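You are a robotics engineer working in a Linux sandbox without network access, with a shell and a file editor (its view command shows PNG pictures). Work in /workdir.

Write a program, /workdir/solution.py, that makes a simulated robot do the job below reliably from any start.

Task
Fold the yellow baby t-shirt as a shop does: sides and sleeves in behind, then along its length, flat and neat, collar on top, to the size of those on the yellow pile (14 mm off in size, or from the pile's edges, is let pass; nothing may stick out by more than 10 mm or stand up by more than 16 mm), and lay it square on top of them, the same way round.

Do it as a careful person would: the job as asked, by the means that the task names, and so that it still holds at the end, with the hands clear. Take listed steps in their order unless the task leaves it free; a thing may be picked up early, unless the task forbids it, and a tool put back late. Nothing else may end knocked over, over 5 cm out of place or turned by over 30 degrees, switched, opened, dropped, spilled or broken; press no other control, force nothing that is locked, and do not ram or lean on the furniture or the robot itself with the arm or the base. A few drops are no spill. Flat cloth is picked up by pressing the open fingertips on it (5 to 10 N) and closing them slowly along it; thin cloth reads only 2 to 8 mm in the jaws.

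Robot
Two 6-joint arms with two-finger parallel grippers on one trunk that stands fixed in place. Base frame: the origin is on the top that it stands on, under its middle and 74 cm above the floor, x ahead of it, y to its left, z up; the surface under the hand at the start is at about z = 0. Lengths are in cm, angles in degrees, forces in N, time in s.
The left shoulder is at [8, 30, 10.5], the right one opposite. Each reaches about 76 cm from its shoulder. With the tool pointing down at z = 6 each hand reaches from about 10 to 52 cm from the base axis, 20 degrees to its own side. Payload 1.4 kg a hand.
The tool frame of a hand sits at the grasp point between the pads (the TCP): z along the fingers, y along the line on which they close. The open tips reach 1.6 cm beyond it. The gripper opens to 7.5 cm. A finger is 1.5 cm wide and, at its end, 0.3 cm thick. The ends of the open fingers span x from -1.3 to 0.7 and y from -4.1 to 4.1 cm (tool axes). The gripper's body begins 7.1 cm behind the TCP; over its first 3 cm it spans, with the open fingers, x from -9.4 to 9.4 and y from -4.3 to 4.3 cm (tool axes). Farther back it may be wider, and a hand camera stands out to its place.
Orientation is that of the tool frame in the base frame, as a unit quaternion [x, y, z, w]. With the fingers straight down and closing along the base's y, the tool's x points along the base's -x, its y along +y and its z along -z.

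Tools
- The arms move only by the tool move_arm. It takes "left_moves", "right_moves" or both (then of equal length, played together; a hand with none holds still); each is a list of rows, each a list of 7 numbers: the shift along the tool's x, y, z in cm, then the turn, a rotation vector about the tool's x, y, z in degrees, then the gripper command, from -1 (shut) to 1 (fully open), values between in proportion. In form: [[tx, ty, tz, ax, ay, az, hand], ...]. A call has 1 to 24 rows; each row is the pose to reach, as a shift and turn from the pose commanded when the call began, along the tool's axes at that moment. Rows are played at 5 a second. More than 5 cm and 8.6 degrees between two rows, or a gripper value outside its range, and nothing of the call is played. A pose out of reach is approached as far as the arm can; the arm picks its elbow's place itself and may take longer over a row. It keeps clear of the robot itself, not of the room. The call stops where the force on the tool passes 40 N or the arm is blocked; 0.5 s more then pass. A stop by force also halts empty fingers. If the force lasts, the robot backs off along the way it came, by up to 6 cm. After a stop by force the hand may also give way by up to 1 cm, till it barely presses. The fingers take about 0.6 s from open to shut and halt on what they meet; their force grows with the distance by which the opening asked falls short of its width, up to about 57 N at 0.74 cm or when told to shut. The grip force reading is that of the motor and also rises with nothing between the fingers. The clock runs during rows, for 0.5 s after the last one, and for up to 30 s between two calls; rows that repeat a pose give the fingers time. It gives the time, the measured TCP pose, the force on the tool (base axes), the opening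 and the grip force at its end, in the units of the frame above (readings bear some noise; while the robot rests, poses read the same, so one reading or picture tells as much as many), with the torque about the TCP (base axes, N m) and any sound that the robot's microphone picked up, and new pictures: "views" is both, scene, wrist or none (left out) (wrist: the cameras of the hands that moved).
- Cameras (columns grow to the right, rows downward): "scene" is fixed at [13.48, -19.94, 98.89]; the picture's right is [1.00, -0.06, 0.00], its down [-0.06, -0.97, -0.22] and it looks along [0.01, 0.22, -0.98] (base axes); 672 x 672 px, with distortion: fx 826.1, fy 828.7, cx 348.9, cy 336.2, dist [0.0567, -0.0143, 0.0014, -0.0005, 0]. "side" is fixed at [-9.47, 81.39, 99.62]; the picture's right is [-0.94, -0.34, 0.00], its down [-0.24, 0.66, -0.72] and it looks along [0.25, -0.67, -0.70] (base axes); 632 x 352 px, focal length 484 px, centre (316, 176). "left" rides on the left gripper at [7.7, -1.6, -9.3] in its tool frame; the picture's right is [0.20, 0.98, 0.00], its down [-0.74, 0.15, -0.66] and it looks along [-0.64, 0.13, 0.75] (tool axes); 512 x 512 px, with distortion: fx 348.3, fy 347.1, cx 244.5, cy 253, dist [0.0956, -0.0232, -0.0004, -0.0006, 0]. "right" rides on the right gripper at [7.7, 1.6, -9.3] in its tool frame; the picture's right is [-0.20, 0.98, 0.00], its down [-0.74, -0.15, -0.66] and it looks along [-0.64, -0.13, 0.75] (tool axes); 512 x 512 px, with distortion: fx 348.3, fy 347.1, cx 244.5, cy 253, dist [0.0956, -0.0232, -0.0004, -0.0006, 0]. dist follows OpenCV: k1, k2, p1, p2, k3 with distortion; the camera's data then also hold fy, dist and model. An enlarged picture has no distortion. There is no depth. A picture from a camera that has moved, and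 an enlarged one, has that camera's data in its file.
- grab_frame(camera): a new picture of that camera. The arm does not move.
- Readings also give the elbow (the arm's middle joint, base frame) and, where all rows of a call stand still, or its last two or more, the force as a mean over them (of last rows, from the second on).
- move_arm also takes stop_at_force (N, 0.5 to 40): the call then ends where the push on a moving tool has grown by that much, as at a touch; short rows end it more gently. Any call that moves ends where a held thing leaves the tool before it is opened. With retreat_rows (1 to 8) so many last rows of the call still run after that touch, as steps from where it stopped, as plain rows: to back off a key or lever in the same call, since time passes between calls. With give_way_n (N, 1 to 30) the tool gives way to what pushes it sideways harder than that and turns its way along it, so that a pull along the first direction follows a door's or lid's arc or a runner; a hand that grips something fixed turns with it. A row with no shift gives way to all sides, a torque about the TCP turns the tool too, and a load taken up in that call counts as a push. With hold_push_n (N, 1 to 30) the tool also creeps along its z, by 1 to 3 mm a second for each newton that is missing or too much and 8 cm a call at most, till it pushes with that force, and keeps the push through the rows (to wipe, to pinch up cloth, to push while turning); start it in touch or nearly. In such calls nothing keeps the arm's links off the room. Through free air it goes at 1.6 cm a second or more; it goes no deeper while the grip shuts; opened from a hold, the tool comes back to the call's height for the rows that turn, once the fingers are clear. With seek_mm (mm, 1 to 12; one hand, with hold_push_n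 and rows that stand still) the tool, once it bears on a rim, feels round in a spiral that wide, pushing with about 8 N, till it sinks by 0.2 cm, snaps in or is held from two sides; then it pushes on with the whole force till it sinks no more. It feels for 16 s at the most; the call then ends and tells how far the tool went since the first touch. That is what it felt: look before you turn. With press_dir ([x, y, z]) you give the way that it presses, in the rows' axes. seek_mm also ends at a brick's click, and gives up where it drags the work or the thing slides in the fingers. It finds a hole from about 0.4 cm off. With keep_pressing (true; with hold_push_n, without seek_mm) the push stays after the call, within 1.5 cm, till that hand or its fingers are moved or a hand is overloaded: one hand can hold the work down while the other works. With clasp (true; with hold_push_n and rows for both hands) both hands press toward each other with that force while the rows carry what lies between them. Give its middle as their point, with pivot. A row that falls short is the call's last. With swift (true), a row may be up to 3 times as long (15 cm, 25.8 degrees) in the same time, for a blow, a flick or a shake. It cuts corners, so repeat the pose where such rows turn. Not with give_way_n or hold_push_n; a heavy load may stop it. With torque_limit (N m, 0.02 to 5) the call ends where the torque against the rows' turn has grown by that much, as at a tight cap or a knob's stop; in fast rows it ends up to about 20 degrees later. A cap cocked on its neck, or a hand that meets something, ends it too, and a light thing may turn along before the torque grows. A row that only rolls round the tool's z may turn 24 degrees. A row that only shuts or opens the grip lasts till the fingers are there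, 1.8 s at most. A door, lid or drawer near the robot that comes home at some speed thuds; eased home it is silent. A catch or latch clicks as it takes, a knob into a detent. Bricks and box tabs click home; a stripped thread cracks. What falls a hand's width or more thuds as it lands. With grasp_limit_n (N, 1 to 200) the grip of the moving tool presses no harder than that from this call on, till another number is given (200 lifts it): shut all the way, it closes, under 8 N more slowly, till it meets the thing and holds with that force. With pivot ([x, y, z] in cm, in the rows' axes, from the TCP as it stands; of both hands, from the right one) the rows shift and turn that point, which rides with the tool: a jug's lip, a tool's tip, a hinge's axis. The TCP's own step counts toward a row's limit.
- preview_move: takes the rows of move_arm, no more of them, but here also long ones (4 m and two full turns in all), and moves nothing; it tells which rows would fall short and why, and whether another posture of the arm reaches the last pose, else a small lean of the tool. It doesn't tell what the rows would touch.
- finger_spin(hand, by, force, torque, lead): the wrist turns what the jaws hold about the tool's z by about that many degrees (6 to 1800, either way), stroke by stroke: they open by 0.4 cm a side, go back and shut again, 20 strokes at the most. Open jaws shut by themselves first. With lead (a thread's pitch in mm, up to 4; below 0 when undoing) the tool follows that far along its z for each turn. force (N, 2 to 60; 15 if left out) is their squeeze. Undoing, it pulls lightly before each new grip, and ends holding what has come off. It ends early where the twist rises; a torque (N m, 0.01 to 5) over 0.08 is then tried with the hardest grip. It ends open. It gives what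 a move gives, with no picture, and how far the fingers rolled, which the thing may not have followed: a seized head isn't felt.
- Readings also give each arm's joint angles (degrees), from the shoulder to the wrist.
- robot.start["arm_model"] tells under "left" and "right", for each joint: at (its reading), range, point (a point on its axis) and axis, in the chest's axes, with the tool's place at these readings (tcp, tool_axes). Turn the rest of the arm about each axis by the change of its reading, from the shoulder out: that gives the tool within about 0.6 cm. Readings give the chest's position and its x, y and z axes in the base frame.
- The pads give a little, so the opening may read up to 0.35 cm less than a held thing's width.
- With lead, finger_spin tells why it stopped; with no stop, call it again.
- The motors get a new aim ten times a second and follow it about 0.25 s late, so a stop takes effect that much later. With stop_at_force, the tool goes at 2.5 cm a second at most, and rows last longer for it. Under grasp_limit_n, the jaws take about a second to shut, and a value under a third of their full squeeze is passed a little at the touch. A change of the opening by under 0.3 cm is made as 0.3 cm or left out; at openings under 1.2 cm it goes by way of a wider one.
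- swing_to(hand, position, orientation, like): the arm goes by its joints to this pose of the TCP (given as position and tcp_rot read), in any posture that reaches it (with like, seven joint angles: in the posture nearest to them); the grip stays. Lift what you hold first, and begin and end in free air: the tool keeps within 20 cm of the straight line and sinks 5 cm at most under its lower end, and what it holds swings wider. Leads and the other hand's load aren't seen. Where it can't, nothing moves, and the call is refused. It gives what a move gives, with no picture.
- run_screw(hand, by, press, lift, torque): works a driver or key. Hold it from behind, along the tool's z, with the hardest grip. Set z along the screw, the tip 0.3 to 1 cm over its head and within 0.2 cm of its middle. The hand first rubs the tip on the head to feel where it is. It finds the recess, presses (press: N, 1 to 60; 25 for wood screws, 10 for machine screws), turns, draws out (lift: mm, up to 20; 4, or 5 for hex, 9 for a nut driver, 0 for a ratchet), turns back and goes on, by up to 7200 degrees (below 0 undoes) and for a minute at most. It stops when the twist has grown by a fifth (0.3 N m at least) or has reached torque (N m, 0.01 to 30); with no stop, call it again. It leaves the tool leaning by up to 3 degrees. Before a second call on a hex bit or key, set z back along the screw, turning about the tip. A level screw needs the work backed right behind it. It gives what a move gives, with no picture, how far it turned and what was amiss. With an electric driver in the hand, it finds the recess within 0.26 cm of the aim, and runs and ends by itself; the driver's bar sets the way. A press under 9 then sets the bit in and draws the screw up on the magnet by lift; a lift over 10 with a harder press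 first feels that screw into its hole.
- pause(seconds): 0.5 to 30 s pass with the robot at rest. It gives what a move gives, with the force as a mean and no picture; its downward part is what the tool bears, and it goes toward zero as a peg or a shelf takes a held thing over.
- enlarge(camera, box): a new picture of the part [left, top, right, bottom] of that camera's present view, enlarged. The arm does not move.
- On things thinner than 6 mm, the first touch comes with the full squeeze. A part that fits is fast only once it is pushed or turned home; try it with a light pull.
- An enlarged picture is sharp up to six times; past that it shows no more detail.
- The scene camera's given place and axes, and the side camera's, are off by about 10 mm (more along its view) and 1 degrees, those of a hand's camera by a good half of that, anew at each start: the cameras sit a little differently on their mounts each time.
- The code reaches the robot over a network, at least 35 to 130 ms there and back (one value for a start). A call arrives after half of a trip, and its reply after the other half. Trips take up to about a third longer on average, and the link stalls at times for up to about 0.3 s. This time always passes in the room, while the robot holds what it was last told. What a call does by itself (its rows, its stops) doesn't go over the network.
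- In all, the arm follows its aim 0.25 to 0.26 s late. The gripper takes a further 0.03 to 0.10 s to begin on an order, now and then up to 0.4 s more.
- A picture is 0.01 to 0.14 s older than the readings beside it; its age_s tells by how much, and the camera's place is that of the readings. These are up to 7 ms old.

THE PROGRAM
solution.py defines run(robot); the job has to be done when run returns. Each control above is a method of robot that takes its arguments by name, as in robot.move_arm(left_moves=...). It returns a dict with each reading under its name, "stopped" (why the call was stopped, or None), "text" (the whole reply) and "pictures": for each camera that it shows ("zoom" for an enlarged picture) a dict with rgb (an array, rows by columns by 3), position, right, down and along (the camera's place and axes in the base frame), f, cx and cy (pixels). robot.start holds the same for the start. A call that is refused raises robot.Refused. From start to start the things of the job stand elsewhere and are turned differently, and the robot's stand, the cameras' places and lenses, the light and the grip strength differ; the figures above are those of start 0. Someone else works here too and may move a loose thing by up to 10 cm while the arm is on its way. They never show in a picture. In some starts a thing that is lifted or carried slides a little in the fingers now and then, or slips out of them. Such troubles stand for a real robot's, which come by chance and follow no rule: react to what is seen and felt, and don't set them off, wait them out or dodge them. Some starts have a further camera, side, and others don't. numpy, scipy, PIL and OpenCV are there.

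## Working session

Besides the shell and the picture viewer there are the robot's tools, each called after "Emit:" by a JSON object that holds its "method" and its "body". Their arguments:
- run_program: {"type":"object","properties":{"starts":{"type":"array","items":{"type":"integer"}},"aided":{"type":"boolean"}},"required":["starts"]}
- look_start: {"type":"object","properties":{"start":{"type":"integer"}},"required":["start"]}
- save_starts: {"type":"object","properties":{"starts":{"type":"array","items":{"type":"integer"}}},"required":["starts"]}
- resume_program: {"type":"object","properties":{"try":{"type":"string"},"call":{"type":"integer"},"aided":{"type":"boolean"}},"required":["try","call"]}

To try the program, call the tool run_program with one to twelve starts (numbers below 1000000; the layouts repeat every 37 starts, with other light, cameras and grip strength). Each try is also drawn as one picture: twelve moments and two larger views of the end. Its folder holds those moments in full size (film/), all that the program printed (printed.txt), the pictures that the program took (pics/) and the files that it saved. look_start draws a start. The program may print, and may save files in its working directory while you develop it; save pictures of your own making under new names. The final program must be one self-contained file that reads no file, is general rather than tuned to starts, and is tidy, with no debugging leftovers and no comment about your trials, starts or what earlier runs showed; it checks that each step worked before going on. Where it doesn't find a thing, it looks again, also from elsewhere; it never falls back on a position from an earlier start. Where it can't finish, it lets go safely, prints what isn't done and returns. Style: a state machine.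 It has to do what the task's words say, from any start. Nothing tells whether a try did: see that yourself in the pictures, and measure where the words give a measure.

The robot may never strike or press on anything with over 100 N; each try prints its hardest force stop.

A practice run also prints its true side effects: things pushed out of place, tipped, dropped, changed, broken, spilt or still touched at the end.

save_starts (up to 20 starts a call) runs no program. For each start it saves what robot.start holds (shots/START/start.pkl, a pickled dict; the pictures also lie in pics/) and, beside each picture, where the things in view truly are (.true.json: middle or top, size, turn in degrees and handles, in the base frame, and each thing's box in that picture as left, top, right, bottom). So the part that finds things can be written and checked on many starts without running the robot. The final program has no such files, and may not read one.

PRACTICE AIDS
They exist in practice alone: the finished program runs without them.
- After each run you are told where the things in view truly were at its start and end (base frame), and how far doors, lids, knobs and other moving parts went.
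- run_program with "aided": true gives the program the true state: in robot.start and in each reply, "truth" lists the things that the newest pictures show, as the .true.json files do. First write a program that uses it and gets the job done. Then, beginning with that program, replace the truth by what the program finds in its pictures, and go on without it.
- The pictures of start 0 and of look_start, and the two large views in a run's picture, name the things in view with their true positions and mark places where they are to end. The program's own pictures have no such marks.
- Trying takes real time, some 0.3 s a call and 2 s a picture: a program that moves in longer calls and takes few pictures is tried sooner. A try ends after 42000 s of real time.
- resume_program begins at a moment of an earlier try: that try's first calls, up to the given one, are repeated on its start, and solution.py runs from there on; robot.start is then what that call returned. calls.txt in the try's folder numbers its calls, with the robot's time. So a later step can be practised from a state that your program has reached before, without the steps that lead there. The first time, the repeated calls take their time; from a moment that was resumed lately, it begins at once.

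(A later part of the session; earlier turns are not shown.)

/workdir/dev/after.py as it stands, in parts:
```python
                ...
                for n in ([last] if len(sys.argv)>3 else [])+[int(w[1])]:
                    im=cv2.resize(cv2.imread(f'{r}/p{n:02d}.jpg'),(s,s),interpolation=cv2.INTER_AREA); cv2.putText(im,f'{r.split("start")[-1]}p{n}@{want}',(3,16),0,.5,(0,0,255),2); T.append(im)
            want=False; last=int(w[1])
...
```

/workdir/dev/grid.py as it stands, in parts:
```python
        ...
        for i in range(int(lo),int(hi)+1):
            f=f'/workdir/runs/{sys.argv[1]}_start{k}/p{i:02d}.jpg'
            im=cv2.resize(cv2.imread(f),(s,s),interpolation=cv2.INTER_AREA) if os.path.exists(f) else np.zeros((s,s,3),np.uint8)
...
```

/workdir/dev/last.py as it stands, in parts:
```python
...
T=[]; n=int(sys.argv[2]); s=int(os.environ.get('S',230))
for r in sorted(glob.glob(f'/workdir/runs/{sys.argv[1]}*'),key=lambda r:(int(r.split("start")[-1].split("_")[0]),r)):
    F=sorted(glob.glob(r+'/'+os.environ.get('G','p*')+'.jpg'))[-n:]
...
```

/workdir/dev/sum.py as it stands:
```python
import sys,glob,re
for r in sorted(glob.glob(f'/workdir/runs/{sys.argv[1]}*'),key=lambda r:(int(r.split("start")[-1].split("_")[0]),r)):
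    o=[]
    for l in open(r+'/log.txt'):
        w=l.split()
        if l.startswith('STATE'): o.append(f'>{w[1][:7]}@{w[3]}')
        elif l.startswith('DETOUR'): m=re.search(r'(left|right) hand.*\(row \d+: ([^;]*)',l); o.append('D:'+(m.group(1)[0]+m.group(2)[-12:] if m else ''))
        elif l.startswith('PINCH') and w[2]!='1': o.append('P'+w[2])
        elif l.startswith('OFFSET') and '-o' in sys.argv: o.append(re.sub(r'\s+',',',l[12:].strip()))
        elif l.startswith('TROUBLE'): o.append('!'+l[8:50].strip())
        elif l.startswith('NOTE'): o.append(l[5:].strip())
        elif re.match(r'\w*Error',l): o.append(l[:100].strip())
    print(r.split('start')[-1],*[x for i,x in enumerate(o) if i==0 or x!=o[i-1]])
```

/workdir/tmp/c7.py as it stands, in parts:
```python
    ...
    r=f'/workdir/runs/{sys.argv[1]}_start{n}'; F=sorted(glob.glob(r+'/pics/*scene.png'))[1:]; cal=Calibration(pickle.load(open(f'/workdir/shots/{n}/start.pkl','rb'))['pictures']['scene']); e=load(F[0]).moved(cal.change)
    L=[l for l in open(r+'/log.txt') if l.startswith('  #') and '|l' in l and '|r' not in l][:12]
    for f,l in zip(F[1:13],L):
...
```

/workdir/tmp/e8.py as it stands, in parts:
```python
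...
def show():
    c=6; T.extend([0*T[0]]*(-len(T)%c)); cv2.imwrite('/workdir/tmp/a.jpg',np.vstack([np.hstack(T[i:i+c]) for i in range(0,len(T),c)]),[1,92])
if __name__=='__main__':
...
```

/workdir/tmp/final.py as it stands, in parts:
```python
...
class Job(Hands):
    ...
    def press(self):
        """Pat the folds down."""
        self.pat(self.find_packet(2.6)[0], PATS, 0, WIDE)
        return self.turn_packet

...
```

Emit:
{"method": "run_program", "body": {"starts": [20,23,26,28,33,0,31,22], "aided": true}}

```text
start 20: the program ran to its end; ended at 1037 s after 339 calls; force stops 1, the hardest at 40 N; side effects: none; picture: runs/116_start20/film.png
truly, at the start (base frame, cm): yellow baby t-shirt middle [20.2, 13.7, 1.7], its own corners (two of the hem, then the upper outer ends) [[20.9, 18.0, 0.2], [18.2, 14.9, 0.2], [28.3, 7.6, 0.2], [13.0, 11.5, 1.2]], the middle of its top edge [16.8, 21.8, 0.3], 35% lying open; folded baby t-shirt middle [23.5, -17.6, 5.0], turned -109.0 degrees; folded baby t-shirt middle [23.4, -19.2, 3.0], turned -108.0 degrees; folded baby t-shirt middle [24.1, -18.7, 1.0], turned -111.0 degrees
truly, at the end (base frame, cm): yellow baby t-shirt middle [26.6, -18.7, 7.2], its own corners (two of the hem, then the upper outer ends) [[34.7, -17.8, 6.8], [31.8, -26.0, 7.0], [28.9, -16.4, 7.7], [28.8, -24.5, 7.0]], the middle of its top edge [34.9, -21.0, 6.4], 27% lying open; folded baby t-shirt middle [27.0, -18.3, 5.0], turned -105.0 degrees; folded baby t-shirt middle [27.1, -19.7, 3.0], turned -106.0 degrees; folded baby t-shirt middle [27.9, -19.1, 1.0], turned -111.0 degrees
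truly, parts that move: teal sample box inner wall turns from 90 (shut) to 0 (open) degrees: -0 at the start, -0 to -0 on the way, -0 at the end; teal sample box front wall turns from 90 (shut) to 0 (open) degrees: -0 at the start, -0 to -0 on the way, -0 at the end
fetch_pile: stopped in row 11 (right hand): the force on the tool passed its limit at 40 N (the readings are from after the stop); the commanded pose is now the measured one
stack: the fingers do not get hold of the cloth

start 23: the program ran to its end; ended at 461 s after 185 calls; force stops 0; side effects: none; picture: runs/116_start23/film.png
truly, at the start (base frame, cm): yellow baby t-shirt middle [20.3, 1.3, 1.7], its own corners (two of the hem, then the upper outer ends) [[18.5, -2.6, 0.2], [22.0, -0.4, 0.2], [14.2, 9.4, 0.2], [27.9, 1.4, 1.2]], the middle of its top edge [21.4, -7.4, 0.3], 34% lying open; folded baby t-shirt middle [24.9, 32.3, 5.0], turned 100.0 degrees; folded baby t-shirt middle [24.5, 32.4, 3.0], turned 101.0 degrees; folded baby t-shirt middle [24.1, 31.7, 1.0], turned 99.0 degrees
truly, at the end (base frame, cm): yellow baby t-shirt middle [25.3, 30.4, 7.2], its own corners (two of the hem, then the upper outer ends) [[18.5, 26.2, 6.7], [20.0, 33.3, 6.7], [20.3, 27.3, 6.7], [22.8, 33.8, 7.5]], the middle of its top edge [16.1, 29.6, 6.1], 29% lying open; folded baby t-shirt middle [24.8, 30.2, 5.0], turned 93.0 degrees; folded baby t-shirt middle [24.2, 29.8, 3.0], turned 95.0 degrees; folded baby t-shirt middle [23.6, 29.7, 1.0], turned 91.0 degrees

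start 26: the program ran to its end; ended at 553 s after 202 calls; force stops 0; side effects: none; picture: runs/116_start26/film.png
truly, at the start (base frame, cm): yellow baby t-shirt middle [17.4, -3.2, 1.7], its own corners (two of the hem, then the upper outer ends) [[19.2, 0.7, 0.2], [15.7, -1.6, 0.2], [23.7, -11.2, 0.2], [9.8, -3.4, 1.2]], the middle of its top edge [16.2, 5.4, 0.3], 34% lying open; folded baby t-shirt middle [27.4, -26.9, 5.0], turned -111.0 degrees; folded baby t-shirt middle [27.3, -28.5, 3.0], turned -110.0 degrees; folded baby t-shirt middle [28.0, -28.0, 1.0], turned -112.0 degrees
truly, at the end (base frame, cm): yellow baby t-shirt middle [28.3, -25.4, 7.1], its own corners (two of the hem, then the upper outer ends) [[36.3, -24.5, 6.4], [33.7, -32.2, 6.5], [32.6, -23.7, 7.2], [28.5, -29.9, 6.6]], the middle of its top edge [36.4, -28.7, 6.5], 27% lying open; folded baby t-shirt middle [29.1, -25.8, 5.0], turned -111.0 degrees; folded baby t-shirt middle [29.2, -27.2, 3.0], turned -109.0 degrees; folded baby t-shirt middle [30.0, -26.5, 1.0], turned -114.0 degrees
truly, parts that move: teal sample box inner wall turns from 90 (shut) to 0 (open) degrees: -0 at the start, -0 to -0 on the way, -0 at the end; teal sample box front wall turns from 90 (shut) to 0 (open) degrees: -0 at the start, -0 to -0 on the way, -0 at the end; teal sample box right front ear turns from 90 (shut) to 0 (open) degrees: -0 at the start, -0 to -0 on the way, -0 at the end; teal sample box right side turns from 90 (shut) to 0 (open) degrees: 0 at the start, 0 to 0 on the way, 0 at the end; teal sample box left front ear turns from 90 (shut) to 0 (open) degrees: -0 at the start, -0 to -0 on the way, -0 at the end; teal sample box left side turns from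 90 (shut) to 0 (open) degrees: 0 at the start, 0 to 0 on the way, 0 at the end

start 28: the program ran to its end; ended at 557 s after 225 calls; force stops 0; side effects: none; picture: runs/116_start28/film.png
truly, at the start (base frame, cm): yellow baby t-shirt middle [16.7, 2.3, 1.7], its own corners (two of the hem, then the upper outer ends) [[14.9, -1.6, 0.2], [18.4, 0.6, 0.2], [10.6, 10.4, 0.2], [24.3, 2.4, 1.2]], the middle of its top edge [17.8, -6.4, 0.3], 34% lying open; folded baby t-shirt middle [25.1, 26.4, 5.0], turned 75.0 degrees; folded baby t-shirt middle [25.2, 28.0, 3.0], turned 76.0 degrees; folded baby t-shirt middle [24.5, 27.5, 1.0], turned 74.0 degrees
truly, at the end (base frame, cm): yellow baby t-shirt middle [25.1, 24.5, 7.2], its own corners (two of the hem, then the upper outer ends) [[17.7, 22.0, 6.4], [22.1, 29.3, 6.4], [20.2, 23.2, 7.3], [21.9, 30.7, 6.6]], the middle of its top edge [16.0, 27.8, 5.9], 29% lying open; folded baby t-shirt middle [24.8, 24.7, 5.0], turned 72.0 degrees; folded baby t-shirt middle [24.8, 26.3, 3.0], turned 73.0 degrees; folded baby t-shirt middle [24.1, 25.5, 1.0], turned 69.0 degrees
truly, parts that move: teal sample box inner wall turns from 90 (shut) to 0 (open) degrees: -0 at the start, -0 to -0 on the way, -0 at the end; teal sample box right front ear turns from 90 (shut) to 0 (open) degrees: -0 at the start, -0 to -0 on the way, -0 at the end; teal sample box front wall turns from 90 (shut) to 0 (open) degrees: -0 at the start, -0 to -0 on the way, -0 at the end; teal sample box right side turns from 90 (shut) to 0 (open) degrees: 0 at the start, 0 to 0 on the way, 0 at the end
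stack: the fingers do not get hold of the cloth

start 33: the program ran to its end; ended at 603 s after 233 calls; force stops 0; side effects: none; picture: runs/116_start33/film.png
truly, at the start (base frame, cm): yellow baby t-shirt middle [19.8, -1.3, 1.7], its own corners (two of the hem, then the upper outer ends) [[22.7, 1.9, 0.2], [18.7, 0.8, 0.2], [23.5, -10.8, 0.2], [12.5, 0.7, 1.2]], the middle of its top edge [21.2, 7.3, 0.3], 34% lying open; folded baby t-shirt middle [30.9, -31.1, 5.0], turned -118.0 degrees; folded baby t-shirt middle [30.6, -32.2, 3.0], turned -117.0 degrees; folded baby t-shirt middle [31.4, -31.8, 1.0], turned -120.0 degrees
truly, at the end (base frame, cm): yellow baby t-shirt middle [31.2, -30.3, 7.2], its own corners (two of the hem, then the upper outer ends) [[39.1, -27.8, 6.4], [35.8, -36.9, 7.0], [34.5, -32.9, 7.3], [33.8, -35.7, 7.1]], the middle of its top edge [39.3, -35.0, 6.2], 29% lying open; folded baby t-shirt middle [32.5, -29.6, 5.0], turned -121.0 degrees; folded baby t-shirt middle [31.9, -30.7, 3.0], turned -119.0 degrees; folded baby t-shirt middle [32.6, -30.1, 1.0], turned -121.0 degrees
truly, parts that move: teal sample box right front ear turns from 90 (shut) to 0 (open) degrees: -0 at the start, -0 to -0 on the way, -0 at the end; teal sample box right side turns from 90 (shut) to 0 (open) degrees: 0 at the start, 0 to 0 on the way, 0 at the end; teal sample box inner wall turns from 90 (shut) to 0 (open) degrees: -0 at the start, -0 to -0 on the way, -0 at the end; teal sample box wall top turns from 90 (shut) to 0 (open) degrees: -0 at the start, -0 to -0 on the way, -0 at the end; teal sample box front wall turns from 90 (shut) to 0 (open) degrees: -0 at the start, -0 to -0 on the way, -0 at the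 end

start 0: the program ran to its end; ended at 1005 s after 337 calls; force stops 0; side effects: none; picture: runs/116_start0/film.png
truly, at the start (base frame, cm): yellow baby t-shirt middle [20.5, 1.5, 1.7], its own corners (two of the hem, then the upper outer ends) [[21.0, 5.8, 0.2], [18.4, 2.6, 0.2], [28.9, -4.2, 0.2], [13.4, -1.0, 1.2]], the middle of its top edge [16.7, 9.4, 0.3], 35% lying open; folded baby t-shirt middle [22.5, -26.2, 5.0], turned -89.0 degrees; folded baby t-shirt middle [22.9, -26.9, 3.0], turned -88.0 degrees; folded baby t-shirt middle [23.2, -26.4, 1.0], turned -91.0 degrees; aloe sample pack middle [5.5, 54.5, 1.2], turned -86.0 degrees
truly, at the end (base frame, cm): yellow baby t-shirt middle [25.3, -26.6, 7.2], its own corners (two of the hem, then the upper outer ends) [[31.7, -23.4, 6.4], [31.8, -33.2, 6.8], [28.0, -22.4, 7.5], [28.6, -29.2, 7.1]], the middle of its top edge [34.5, -24.9, 6.2], 29% lying open; folded baby t-shirt middle [26.4, -26.2, 5.0], turned -85.0 degrees; folded baby t-shirt middle [27.0, -26.4, 3.0], turned -85.0 degrees; folded baby t-shirt middle [27.5, -26.1, 1.0], turned -91.0 degrees
truly, parts that move: teal sample box inner wall turns from 90 (shut) to 0 (open) degrees: -0 at the start, -0 to -0 on the way, -0 at the end; teal sample box front wall turns from 90 (shut) to 0 (open) degrees: -0 at the start, -0 to -0 on the way, -0 at the end; teal sample box left side turns from 90 (shut) to 0 (open) degrees: 0 at the start, 0 to 0 on the way, 0 at the end

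start 31: the program ran to its end; ended at 328 s after 159 calls; force stops 0; side effects: tee pile was pushed out of place; picture: runs/116_start31/film.png
truly, at the start (base frame, cm): yellow baby t-shirt middle [21.0, 4.8, 1.7], its own corners (two of the hem, then the upper outer ends) [[22.4, 8.9, 0.2], [19.2, 6.3, 0.2], [27.9, -2.6, 0.2], [13.5, 4.0, 1.2]], the middle of its top edge [19.0, 13.4, 0.3], 35% lying open; folded baby t-shirt middle [30.5, -24.1, 5.0], turned -99.0 degrees; folded baby t-shirt middle [30.5, -25.4, 3.0], turned -98.0 degrees; folded baby t-shirt middle [31.1, -25.1, 1.0], turned -101.0 degrees; camomile sample pack middle [24.5, 54.5, 1.2], turned -88.0 degrees; rose sample pack middle [15.0, 54.5, 1.2], turned -95.0 degrees
truly, at the end (base frame, cm): yellow baby t-shirt middle [31.3, -3.9, 0.4], its own corners (two of the hem, then the upper outer ends) [[13.5, -14.0, 1.2], [15.8, 8.2, 0.5], [43.2, 14.4, 0.7], [37.5, -22.6, 1.5]], the middle of its top edge [45.6, -6.4, 0.2], 90% lying open; folded baby t-shirt middle [29.2, -28.8, 5.0], turned -106.0 degrees; folded baby t-shirt middle [29.1, -35.7, 3.0], turned -100.0 degrees; folded baby t-shirt middle [30.0, -34.5, 1.0], turned -100.0 degrees; camomile sample pack middle [24.5, 54.5, 1.2], turned -88.0 degrees; rose sample pack middle [15.0, 54.5, 1.2], turned -95.0 degrees
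truly, parts that move: teal sample box front wall turns from 90 (shut) to 0 (open) degrees: -0 at the start, -0 to -0 on the way, -0 at the end; teal sample box right front ear turns from 90 (shut) to 0 (open) degrees: -0 at the start, -0 to -0 on the way, -0 at the end; teal sample box right side turns from 90 (shut) to 0 (open) degrees: 0 at the start, 0 to 0 on the way, 0 at the end; teal sample box inner wall turns from 90 (shut) to 0 (open) degrees: -0 at the start, -0 to -0 on the way, -0 at the end; teal sample box left front ear turns from 90 (shut) to 0 (open) degrees: -0 at the start, -0 to -0 on the way, -0 at the end; teal sample box left side turns from 90 (shut) to 0 (open) degrees: 0 at the start, 0 to 0 on the way, 0 at the end
turn_over: stopped in row 2 (right hand): the arm was blocked (arm near the robot's body); the commanded pose is now the measured one
fold_side: no clear path for the arms
fold_side: no clear path for the arms
fold_side: no clear path for the arms
fold_side: no clear path for the arms

start 22: the program ran to its end; ended at 642 s after 248 calls; force stops 0; side effects: none; picture: runs/116_start22/film.png
truly, at the start (base frame, cm): yellow baby t-shirt middle [24.3, -2.8, 1.7], its own corners (two of the hem, then the upper outer ends) [[23.6, -7.1, 0.2], [26.3, -4.0, 0.2], [16.2, 3.3, 0.2], [31.6, -0.7, 1.2]], the middle of its top edge [27.7, -10.9, 0.3], 35% lying open; folded baby t-shirt middle [30.1, 31.6, 5.0], turned 65.0 degrees; folded baby t-shirt middle [30.3, 32.9, 3.0], turned 66.0 degrees; folded baby t-shirt middle [29.6, 32.4, 1.0], turned 63.0 degrees; rose sample pack middle [25.0, -54.5, 1.2], turned 85.0 degrees; camomile sample pack middle [15.5, -54.5, 1.2], turned 92.0 degrees
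truly, at the end (base frame, cm): yellow baby t-shirt middle [29.8, 30.2, 7.2], its own corners (two of the hem, then the upper outer ends) [[22.1, 28.7, 6.6], [28.6, 35.3, 7.1], [23.8, 27.2, 7.3], [28.9, 35.1, 8.0]], the middle of its top edge [21.9, 34.4, 6.2], 27% lying open; folded baby t-shirt middle [28.3, 31.2, 5.0], turned 63.0 degrees; folded baby t-shirt middle [28.4, 32.1, 3.0], turned 64.0 degrees; folded baby t-shirt middle [27.5, 31.1, 1.0], turned 59.0 degrees; aloe sample pack middle [34.5, -54.5, 1.2], turned 94.0 degrees; rose sample pack middle [25.0, -54.5, 1.2], turned 85.0 degrees; camomile sample pack middle [15.5, -54.5, 1.2], turned 92.0 degrees
stack: the fingers do not get hold of the cloth
```

```bash
cd /workdir && python3 dev/sum.py 116 | sed -E 's/>look_ov@[0-9]+//g; s/>check_[sl]@[0-9]+//g; s/>learn_a@0//; s/(>survey@[0-9]+ )+//'
```

```text
0  cal l 9 12  >spread@64  >spread@68  rect 0.81 [2.5 0.5] >spread@79  rect 1.0 [0.5 0.3] >turn_ov@90  flat [1. 1. 1. 1.] [19.7 19.3] 899 >draw_sl@101  flat [1. 1. 1. 1.] [21.  20.6] 912 >fold_si@106  r [5.5 6.4 6.8 7.9 7.9] >fold_si@115  r [7.5 7.8 7.9 7.9 7.9] l [9.7 8.3 6.3 7.8 8.2] >tuck_he@124  r [6.4 6.9 7.1 7.7 7.9] l [5.6 6.6 7.2 7.5 7.7] >press_s@133 >fold_le@137 P2  >press@151 K [15.7 17.8] 4 >turn_pa@156 K [17.2 17.9] 5 >turn_pa@160 K [17.1 18.1] 94 >turn_pa@164 K [17.2 18.4] 182 >fetch_p@166 >fetch_p@173 >stack@176 K [17.2 16.8] 177 V [ 0.1 -0. ] -0.8 P2  >smooth@192 laid top 11.5 mid [ 0.1 -1.3] neck [-0.3  6.7] c [-7.3,-8.1] [-8.3,5.2] [7.1,6.0] [7.0,-8.6] p [-0.2 -0.6] 6 >square_@209 square top 8.9 mid [-0.3 -1. ] neck [0.3 8.5] c [-7.6,-8.1] [-10.0,5.1] [7.6,6.7] [6.3,-8.7] p [-0.2 -0.6] 6 Q [-10.  -9.] [7.9 8.7] [-0.7 -4.5] >put_bac@212 >put_bac@216 B [1.8 3.1] 5 >put_bac@220 B [1.7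 1.7] 8 >put_bac@224 B [-0.7  1.5] 8 >put_bac@228 B [1.4 1.8] 8 >put_bac@232 B [-0.8  1.6] 7 >put_bac@236 B [1.4 1.8] 8 >put_bac@240 B [-0.8  1.7] 7 >put_bac@244 B [1.4 1.8] 8 >put_bac@248 B [-0.8  1.7] 7 >put_bac@252 B [1.3 1.9] 7 >put_bac@256 B [-0.9  1.8] 6 >put_bac@260 B [1.3 1.8] 7 >put_bac@264 B [-0.9  1.7] 6 >put_bac@268 B [1.3 1.7] 7 >put_bac@272 B [-0.9  1.7] 6 >put_bac@276 B [1.3 1.7] 7 >put_bac@280 B [-0.9  1.7] 6 >put_bac@284 B [1.3 1.7] 7 >put_bac@288 B [-0.9  1.7] 6 >put_bac@292 B [1.3 1.8] 7 >put_bac@296 B [-1.   1.7] 5 >put_bac@300 B [1.3 1.7] 7 >put_bac@304 B [-0.9  1.7] 6 >put_bac@308 B [1.3 1.8] 7 >put_bac@312 B [-0.9  1.7] 6 >put_bac@316 B [1.3 1.8] 7 >put_bac@320 B [-0.9  1.7] 6 >put_bac@324 B [1.3 1.7] 7 >put_bac@328 B [-0.9  1.7] 6 >put_bac@332 B [1.3 1.7] 7
20   >spread@61  >spread@65  rect 0.99 [0.8 0.4] >turn_ov@76  flat [1.  1.  0.8 1. ] [16.1 20. ] 891 >draw_sl@87  flat [1.  1.  0.7 1. ] [20.3 20.9] 909 >fold_si@92  l [8.8 8.1 7.8 8.2 8.4] >fold_si@101  l [7.4 7.1 7.  7.4 7.7] r [7.2 7.1 7.1 7.4 7.4] >press_s@110 >fold_le@114 P2  >press@128 K [15.8 17.8] -3 >turn_pa@133 K [16.5 18. ] -1 >turn_pa@137 K [16.6 18.5] -92 >turn_pa@141 K [16.5 18.5] -182 >fetch_p@143 !stopped in row 11 (right hand): the force >fetch_p@148 >fetch_p@156 >fetch_p@163 >fetch_p@168 >stack@169 K [16.6 17.9] -182 V [ 0.7 -0.6] -1.2 P8 !the fingers do not get hold of the cloth  >turn_pa@187 K [16.8 18. ] -180 >fetch_p@190 >stack@191 K [16.7 18. ] -180 V [ 0.7 -0.6] -1.3 P2  >smooth@206 laid top 11.5 mid [-0.4 -0.1] neck [-0.1  7.8] c [6.8,-6.4] [-7.2,-7.0] [-8.0,7.0] [7.0,7.3] p [0. 0.] 0 >square_@223 square top 8.9 mid [-0.3  0. ] neck [-0.5  8.5] c [-7.1,-7.2] [-8.7,6.8] [7.9,7.9] [6.8,-7.0] p [0. 0.] 0 Q [-8.8 -7.9] [7.8 9.7] [ 0.1 -4.3] >put_bac@226 >put_bac@230 B [1.6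 3.9] 2 >put_bac@234 B [1.5 1.5] 6 >put_bac@238 B [-0.9  1.7] 4 >put_bac@242 B [1.4 1.8] 5 >put_bac@246 B [-0.9  1.8] 4 >put_bac@250 B [1.4 1.8] 5 >put_bac@254 B [-0.9  1.8] 4 >put_bac@258 B [1.4 1.8] 5 >put_bac@262 B [-0.9  1.8] 4 >put_bac@266 B [1.3 1.8] 5 >put_bac@270 B [-0.9  1.8] 4 >put_bac@274 B [1.4 1.8] 5 >put_bac@278 B [-0.9  1.8] 4 >put_bac@282 B [1.4 1.8] 5 >put_bac@286 B [-0.9  1.7] 4 >put_bac@290 B [1.4 1.8] 5 >put_bac@294 B [-0.9  1.8] 4 >put_bac@298 B [1.4 1.8] 5 >put_bac@302 B [-0.9  1.7] 3 >put_bac@306 B [1.4 1.8] 5 >put_bac@310 B [-0.9  1.7] 4 >put_bac@314 B [1.3 1.8] 4 >put_bac@318 B [-0.8  1.7] 4 >put_bac@322 B [1.4 1.8] 4 >put_bac@326 B [-0.8  1.7] 3 >put_bac@330 B [1.3 1.8] 4 >put_bac@334 B [-0.9  1.7] 3
22   >spread@60  >spread@64  rect 0.96 [0.3 1.8] >turn_ov@75  flat [1.  1.  0.9 1. ] [18.6 18. ] 882 >draw_sl@87  flat [1. 1. 1. 1.] [20.9 20.7] 910 >fold_si@93  r [7.1 7.  7.2 7.8 7.9] >fold_si@103  r [7.  6.9 6.8 7.2 7.3] l [10.3 10.4  6.6  7.   7.1] >tuck_he@114  r [6.8 6.7 6.8 7.1 7.3] l [6.8 6.6 6.9 7.  7. ] >press_s@124 >fold_le@128 P2  >press@144 K [14.9 17.1] -2 >turn_pa@151 K [16.  18.7] -1 >turn_pa@156 K [16.2 19.4] 0 >fetch_p@159 >fetch_p@165 >stack@166 K [16.1 19.3] 2 V [0.2 0.4] 1.8 P9 !the fingers do not get hold of the cloth  >turn_pa@186 K [16.2 19.1] -1 >fetch_p@191 >stack@193 K [16.2 19.2] -1 V [0.2 0.4] 2.3 P9  >smooth@218 laid top 11.2 mid [ 0.4 -1.9] neck [-1.4  6.3] c [7.1,-8.7] [-6.9,-8.5] [-5.0,6.1] [7.6,5.3] p [0. 0.] 0 >square_@235 square top 9.1 mid [ 0.4 -1.8] neck [-0.2  7.2] c [7.2,-8.8] [-6.7,-9.0] [-6.5,7.0] [7.8,6.1] p [0. 0.] 0 Q [-8.2 -9.5] [8.  8.4] [-1.5 -5.3] >put_bac@238 >put_bac@242 B [1.5 0.8] 2 >finish@245 end top 9.2 mid [ 0.2 -1.8] neck [0.1 7.2] c [-7.1,-8.7] [-6.3,7.1] [7.7,5.5] [6.9,-9.2] P [-0.4 -1. ]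 2 [-0.8,0.3] [0.5,0.7]
23   >spread@56  >spread@60  rect 0.97 [0.6 1.2] >turn_ov@71  flat [1.  1.  0.9 1. ] [17.  17.9] 869 >draw_sl@82  flat [1. 1. 1. 1.] [20.8 20.1] 896 >fold_si@87  r [6.8 6.9 6.8 7.3 7.1] >fold_si@96  r [6.9 7.1 7.1 7.5 7.5] l [6.9 7.  7.2 7.6 7.8] >press_s@105 >fold_le@109 P2  >press@123 K [15.4 17.2] 0 >turn_pa@128 K [16.  16.9] -3 >turn_pa@132 K [16.  17.6] -1 >fetch_p@134 >fetch_p@139 >stack@140 K [16.  17.6] 0 V [0.7 0.3] 4.6 P2  >smooth@155 laid top 11.6 mid [ 0.6 -0.7] neck [1.9 7.2] c [-6.7,-7.7] [-6.6,5.8] [8.2,6.4] [7.7,-8.1] p [0. 0.] 0 >square_@172 square top 8.9 mid [ 0.3 -0.5] neck [0.5 8.7] c [-6.8,-8.0] [-6.7,7.5] [8.5,6.7] [7.3,-8.2] p [0. 0.] 0 Q [-8.7 -8.6] [7.8 9.4] [-0.9 -3.8] >put_bac@175 >put_bac@179 B [1.5 0.8] -8 >finish@182 end top 9.1 mid [-0.2 -0.5] neck [0.1 8.7] c [6.5,-8.3] [-7.3,-7.8] [-7.1,7.7] [8.2,6.2] P [-1.2  0.6] 7 [0.4,0.6] [0.4,1.2]
26  cal l 7 8  >spread@56  >spread@60  rect 1.0 [0.2 0.7] >turn_ov@72  flat [1.  1.  1.  0.9] [19.5 19.2] 932 >draw_sl@85  flat [1. 1. 1. 1.] [20.8 21.5] 950 >fold_si@91  l [7.  7.1 7.5 8.  8.1] >fold_si@101  l [6.7 6.9 7.2 7.6 7.8] r [6.7 6.9 6.9 7.2 7.4] >press_s@111 >fold_le@115 P3  >press@132 K [15.7 18. ] -3 >turn_pa@139 K [16.6 18.5] -2 >turn_pa@144 K [16.9 18.6] -94 >turn_pa@148 K [16.7 18.9] -184 >fetch_p@150 >fetch_p@155 >stack@156 K [16.9 18.5] -182 V [ 0.3 -0.2] 1.4 P2  >smooth@172 laid top 11.4 mid [-0.  -1.2] neck [-1.3  5.6] c [6.9,-7.8] [-7.2,-7.4] [-6.6,6.8] [7.6,5.9] p [0. 0.] 0 >square_@189 square top 9.1 mid [ 0.1 -0.9] neck [-0.4  7.7] c [6.9,-7.9] [-6.9,-7.9] [-7.1,7.5] [8.6,6.6] p [0. 0.] 0 Q [-8.1 -8.2] [8.5 8.8] [ 0.1 -4.9] >put_bac@192 >put_bac@196 B [1.9 1.3] -1 >finish@199 end top 9.2 mid [ 0.1 -0.9] neck [-0.1  7.9] c [-7.0,-7.6] [-6.8,7.7] [7.6,5.8] [6.8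,-7.9] P [-0.5 -0.4] 2 [-1.3,0.6] [-0.3,1.1]
28   >spread@60  >spread@64  rect 0.96 [0.5 1.7] >turn_ov@75  flat [1.  1.  0.8 1. ] [16.6 18.4] 867 >draw_sl@87  flat [0.9 1.  1.  1. ] [20.4 20.8] 905 >fold_si@92  l [10.4  9.8  7.5  8.3  8.4] >tuck_he@101  l [6.7 7.2 7.6 8.1 8. ] >fold_si@110  l [6.3 6.6 6.9 7.2 7. ] r [6.3 6.7 7.1 7.8 8.1] >press_s@119 >fold_le@123 P2  >press@137 K [15.2 17.4] 0 >turn_pa@142 K [15.4 17.8] -2 >turn_pa@146 K [15.2 17.8] 0 >fetch_p@148 >fetch_p@153 >stack@154 K [15.2 17.8] 0 V [ 0.2 -0. ] 4.3 P8 !the fingers do not get hold of the cloth  >turn_pa@173 K [15.1 17.8] 3 >fetch_p@176 >stack@178 K [15.1 17.8] 3 V [ 0.1 -0.1] 3.8 P3  >smooth@196 laid top 10.3 mid [ 0.6 -0.8] neck [-0.3  8.2] c [7.4,-7.6] [-6.5,-7.9] [-4.3,8.3] [6.5,8.1] p [0. 0.] 0 >square_@213 square top 9.4 mid [ 0.1 -0.7] neck [-0.6  9. ] c [7.3,-7.9] [-6.5,-8.4] [-4.6,9.4] [6.6,8.4] p [0. 0.] 0 Q [-8.5 -8.4] [7.5 9.9] [ 0.2 -3.4] >put_bac@216 >put_bac@220 B [ 1.9 -0.5] -4 >finish@222 end top 9.4 mid [ 0.1 -0.3] neck [-0.2  9.3] c [-6.0,-8.5] [-4.3,9.8] [7.0,8.5] [7.0,-7.8] P [-0.7  0.3] 3 [-1.5,0.5] [-0.5,0.9]
31  cal l 9 12 cal r 8 12  >spread@66  >spread@70  rect 0.97 [0.5 1. ] >turn_ov@81  flat [1. 1. 1. 1.] [16.2 16.4] 863 >draw_sl@92  flat [1. 1. 1. 1.] [20.1 16.8] 872 >draw_sl@97  flat [1. 1. 1. 1.] [20.7 17.1] 867 >turn_ov@102 D:rrobot's body !stopped in row 2 (right hand): the arm was  flat [1. 1. 1. 1.] [20.6 17.3] 874 >draw_sl@115  flat [1. 1. 1. 1.] [20.5 18.3] 871 >draw_sl@120  flat [1. 1. 1. 1.] [20.5 17.6] 869 >fold_si@126 !no clear path for the arms   flat [1. 1. 1. 1.] [20.6 17.6] 869 >fold_si@137 !no clear path for the arms   flat [1. 1. 1. 1.] [20.6 17.6] 869 >fold_si@145 !no clear path for the arms   flat [1. 1. 1. 1.] [20.6 17.6] 868 >fold_si@153 !no clear path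 for the arms >start_o@158
33   >spread@60  >spread@64  rect 0.93 [1.6 0.5] >turn_ov@76  flat [0.9 0.1 0.6 0.7] [15.4 15.4] 795 rect 0.87 [0.3 4.3] >spread@88  rect 1.0 [1.2 0.5] >turn_ov@100 P5  flat [1.  0.8 0.4 1. ] [16.4 15.3] 823 >draw_sl@117  flat [1.  1.  0.7 1. ] [19.  19.6] 893 >fold_si@124  l [6.7 6.9 7.5 8.4 8.5] >fold_si@133  l [6.6 7.  7.6 8.4 8.5] r [6.6 7.  7.1 7.4 7.6] >press_s@143 >fold_le@147 P2  >press@161 K [17.2 17.9] 6 >turn_pa@166 K [17.7 18.4] 5 >turn_pa@170 K [17.3 18.8] 88 >turn_pa@174 K [16.9 18.6] 182 >fetch_p@176 >fetch_p@181 >stack@182 K [17. 18.] 183 V [1.1 0.1] -5.3 P8  >smooth@203 laid top 10.4 mid [-0.5 -1.2] neck [-1.1  7.3] c [6.4,-8.6] [-7.8,-7.7] [-6.3,7.1] [8.2,4.8] p [0. 0.] 0 >square_@220 square top 9.2 mid [ 0.1 -1. ] neck [-0.2  8.4] c [7.1,-8.7] [-7.0,-8.1] [-6.5,7.3] [9.5,5.6] p [0. 0.] 0 Q [-10.   -8.6] [7.6 8.9] [-1.  -4.3] >put_bac@223 >put_bac@227 B [1.9 0.7] -3 >finish@230 end top 9.3 mid [-1.3 -0.8] neck [-1.1  8.6] c [-8.9,-7.5] [-7.4,7.8] [6.8,6.4] [5.3,-8.8] P [-1.3 -0.1] 4 [-1.3,0.1] [-0.4,0.3]
```

```bash
cd /workdir && cat > dev/fin.py <<'EOF'
import sys,glob,os,cv2,numpy as np,re
# fin.py RUN : packet before the flip, and the shirt after smoothing
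T=[[],[]]; s=int(os.environ.get('S',215))
for r in sorted(glob.glob(f'/workdir/runs/{sys.argv[1]}*'),key=lambda r:int(r.split("start")[-1].split("_")[0])):
    n=0; pk=sq=None; st=''
    for l in open(r+'/log.txt'):
        w=l.split()
        if l.startswith('STATE'): st=w[1]
        if l.startswith('SHIRT'): n=int(w[1]); pk=n if st=='stack' else pk
        if l.startswith('OVER') or re.match('NOTE (laid|square|end)',l): n+=1
        if l.startswith('NOTE square'): sq=n
    if sq:
        for row,k in zip(T,(pk,sq)):
            im=cv2.resize(cv2.imread(f'{r}/p{k:02d}.jpg')[35:-35,35:-35],(s,s),interpolation=cv2.INTER_AREA); cv2.putText(im,f'{r.split("start")[-1]}p{k}',(3,16),0,.5,(0,0,255),2); row.append(im)
cv2.imwrite('/workdir/tmp/a.jpg',np.vstack([np.hstack(t) for t in T]),[1,92])
EOF
python3 dev/fin.py 116; for s in 0 20 22 23 26 28 33; do echo -n "$s: "; awk '/STATE stack/,/STATE check_stack/' runs/116_start$s/log.txt | grep -oE "o=0\.[0-9]+|PINCH|STATE stack" | tr '\n' ' '; echo; done
```

```text
0: STATE stack o=0.6 o=0.55 PINCH o=0.55 o=0.5 
20: STATE stack o=0.38 o=0.82 o=0.35 PINCH STATE stack o=0.65 o=0.7 PINCH o=0.5 o=0.68 
22: STATE stack o=0.41 o=0.48 o=0.44 PINCH STATE stack o=0.44 o=0.48 o=0.48 PINCH o=0.44 o=0.44 
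23: STATE stack o=0.57 o=0.55 PINCH o=0.48 o=0.53 
26: STATE stack o=0.54 o=0.46 PINCH o=0.46 o=0.43 
28: STATE stack o=0.42 o=0.68 o=0.26 PINCH STATE stack o=0.68 o=0.81 PINCH o=0.64 o=0.75 
33: STATE stack o=0.74 o=0.41 o=0.55 PINCH o=0.37 o=0.33 
```

View /workdir/tmp/a.jpg

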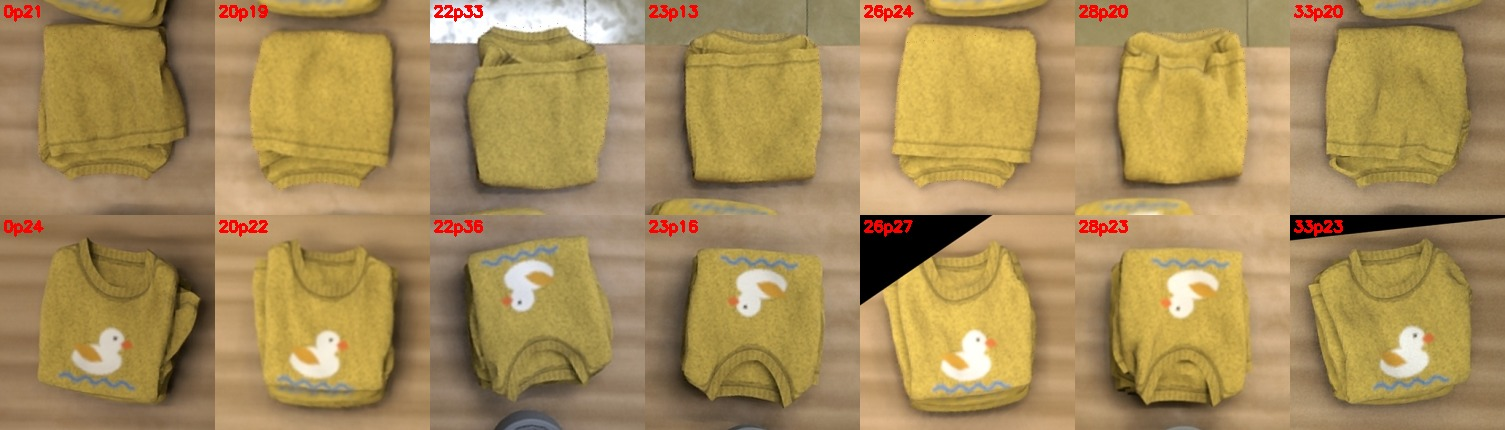

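```bash
cd /workdir && cat > dev/seq.py <<'EOF'
import sys,glob,os,cv2,numpy as np,re
# seq.py RUN starts states : the first look in each of these states, cropped alike
T=[]; s=int(os.environ.get('S',190)); states=sys.argv[3].split(',')
for k in sys.argv[2].split(','):
    r=f'/workdir/runs/{sys.argv[1]}_start{k}'; got={}; st=''
    for l in open(r+'/log.txt'):
        w=l.split()
        if l.startswith('STATE'): st=w[1]
        if l.startswith('SHIRT'): got.setdefault(st,[]).append(int(w[1]))
    for st in states:
        nm,i=(st.split(':')+['0'])[:2]; n=got[nm][int(i)]; im=cv2.imread(f'{r}/p{n:02d}.jpg')
        im=im[35:-35,35:-35] if nm in('press','turn_packet','stack') else im[30:-60,45:-45]
        im=cv2.resize(im,(s,s),interpolation=cv2.INTER_AREA); cv2.putText(im,f'{k}{nm[:6]}',(3,14),0,.5,(0,0,255),2); T.append(im)
c=int(os.environ.get('C',8)); T+=[0*T[0]]*(-len(T)%c)
cv2.imwrite('/workdir/tmp/a.jpg',np.vstack([np.hstack(T[i:i+c]) for i in range(0,len(T),c)]),[1,92])
EOF
python3 dev/seq.py 116 0,26,33,20,22,23 fold_length,press,turn_packet,turn_packet:-1
```

```text
(no output)
```

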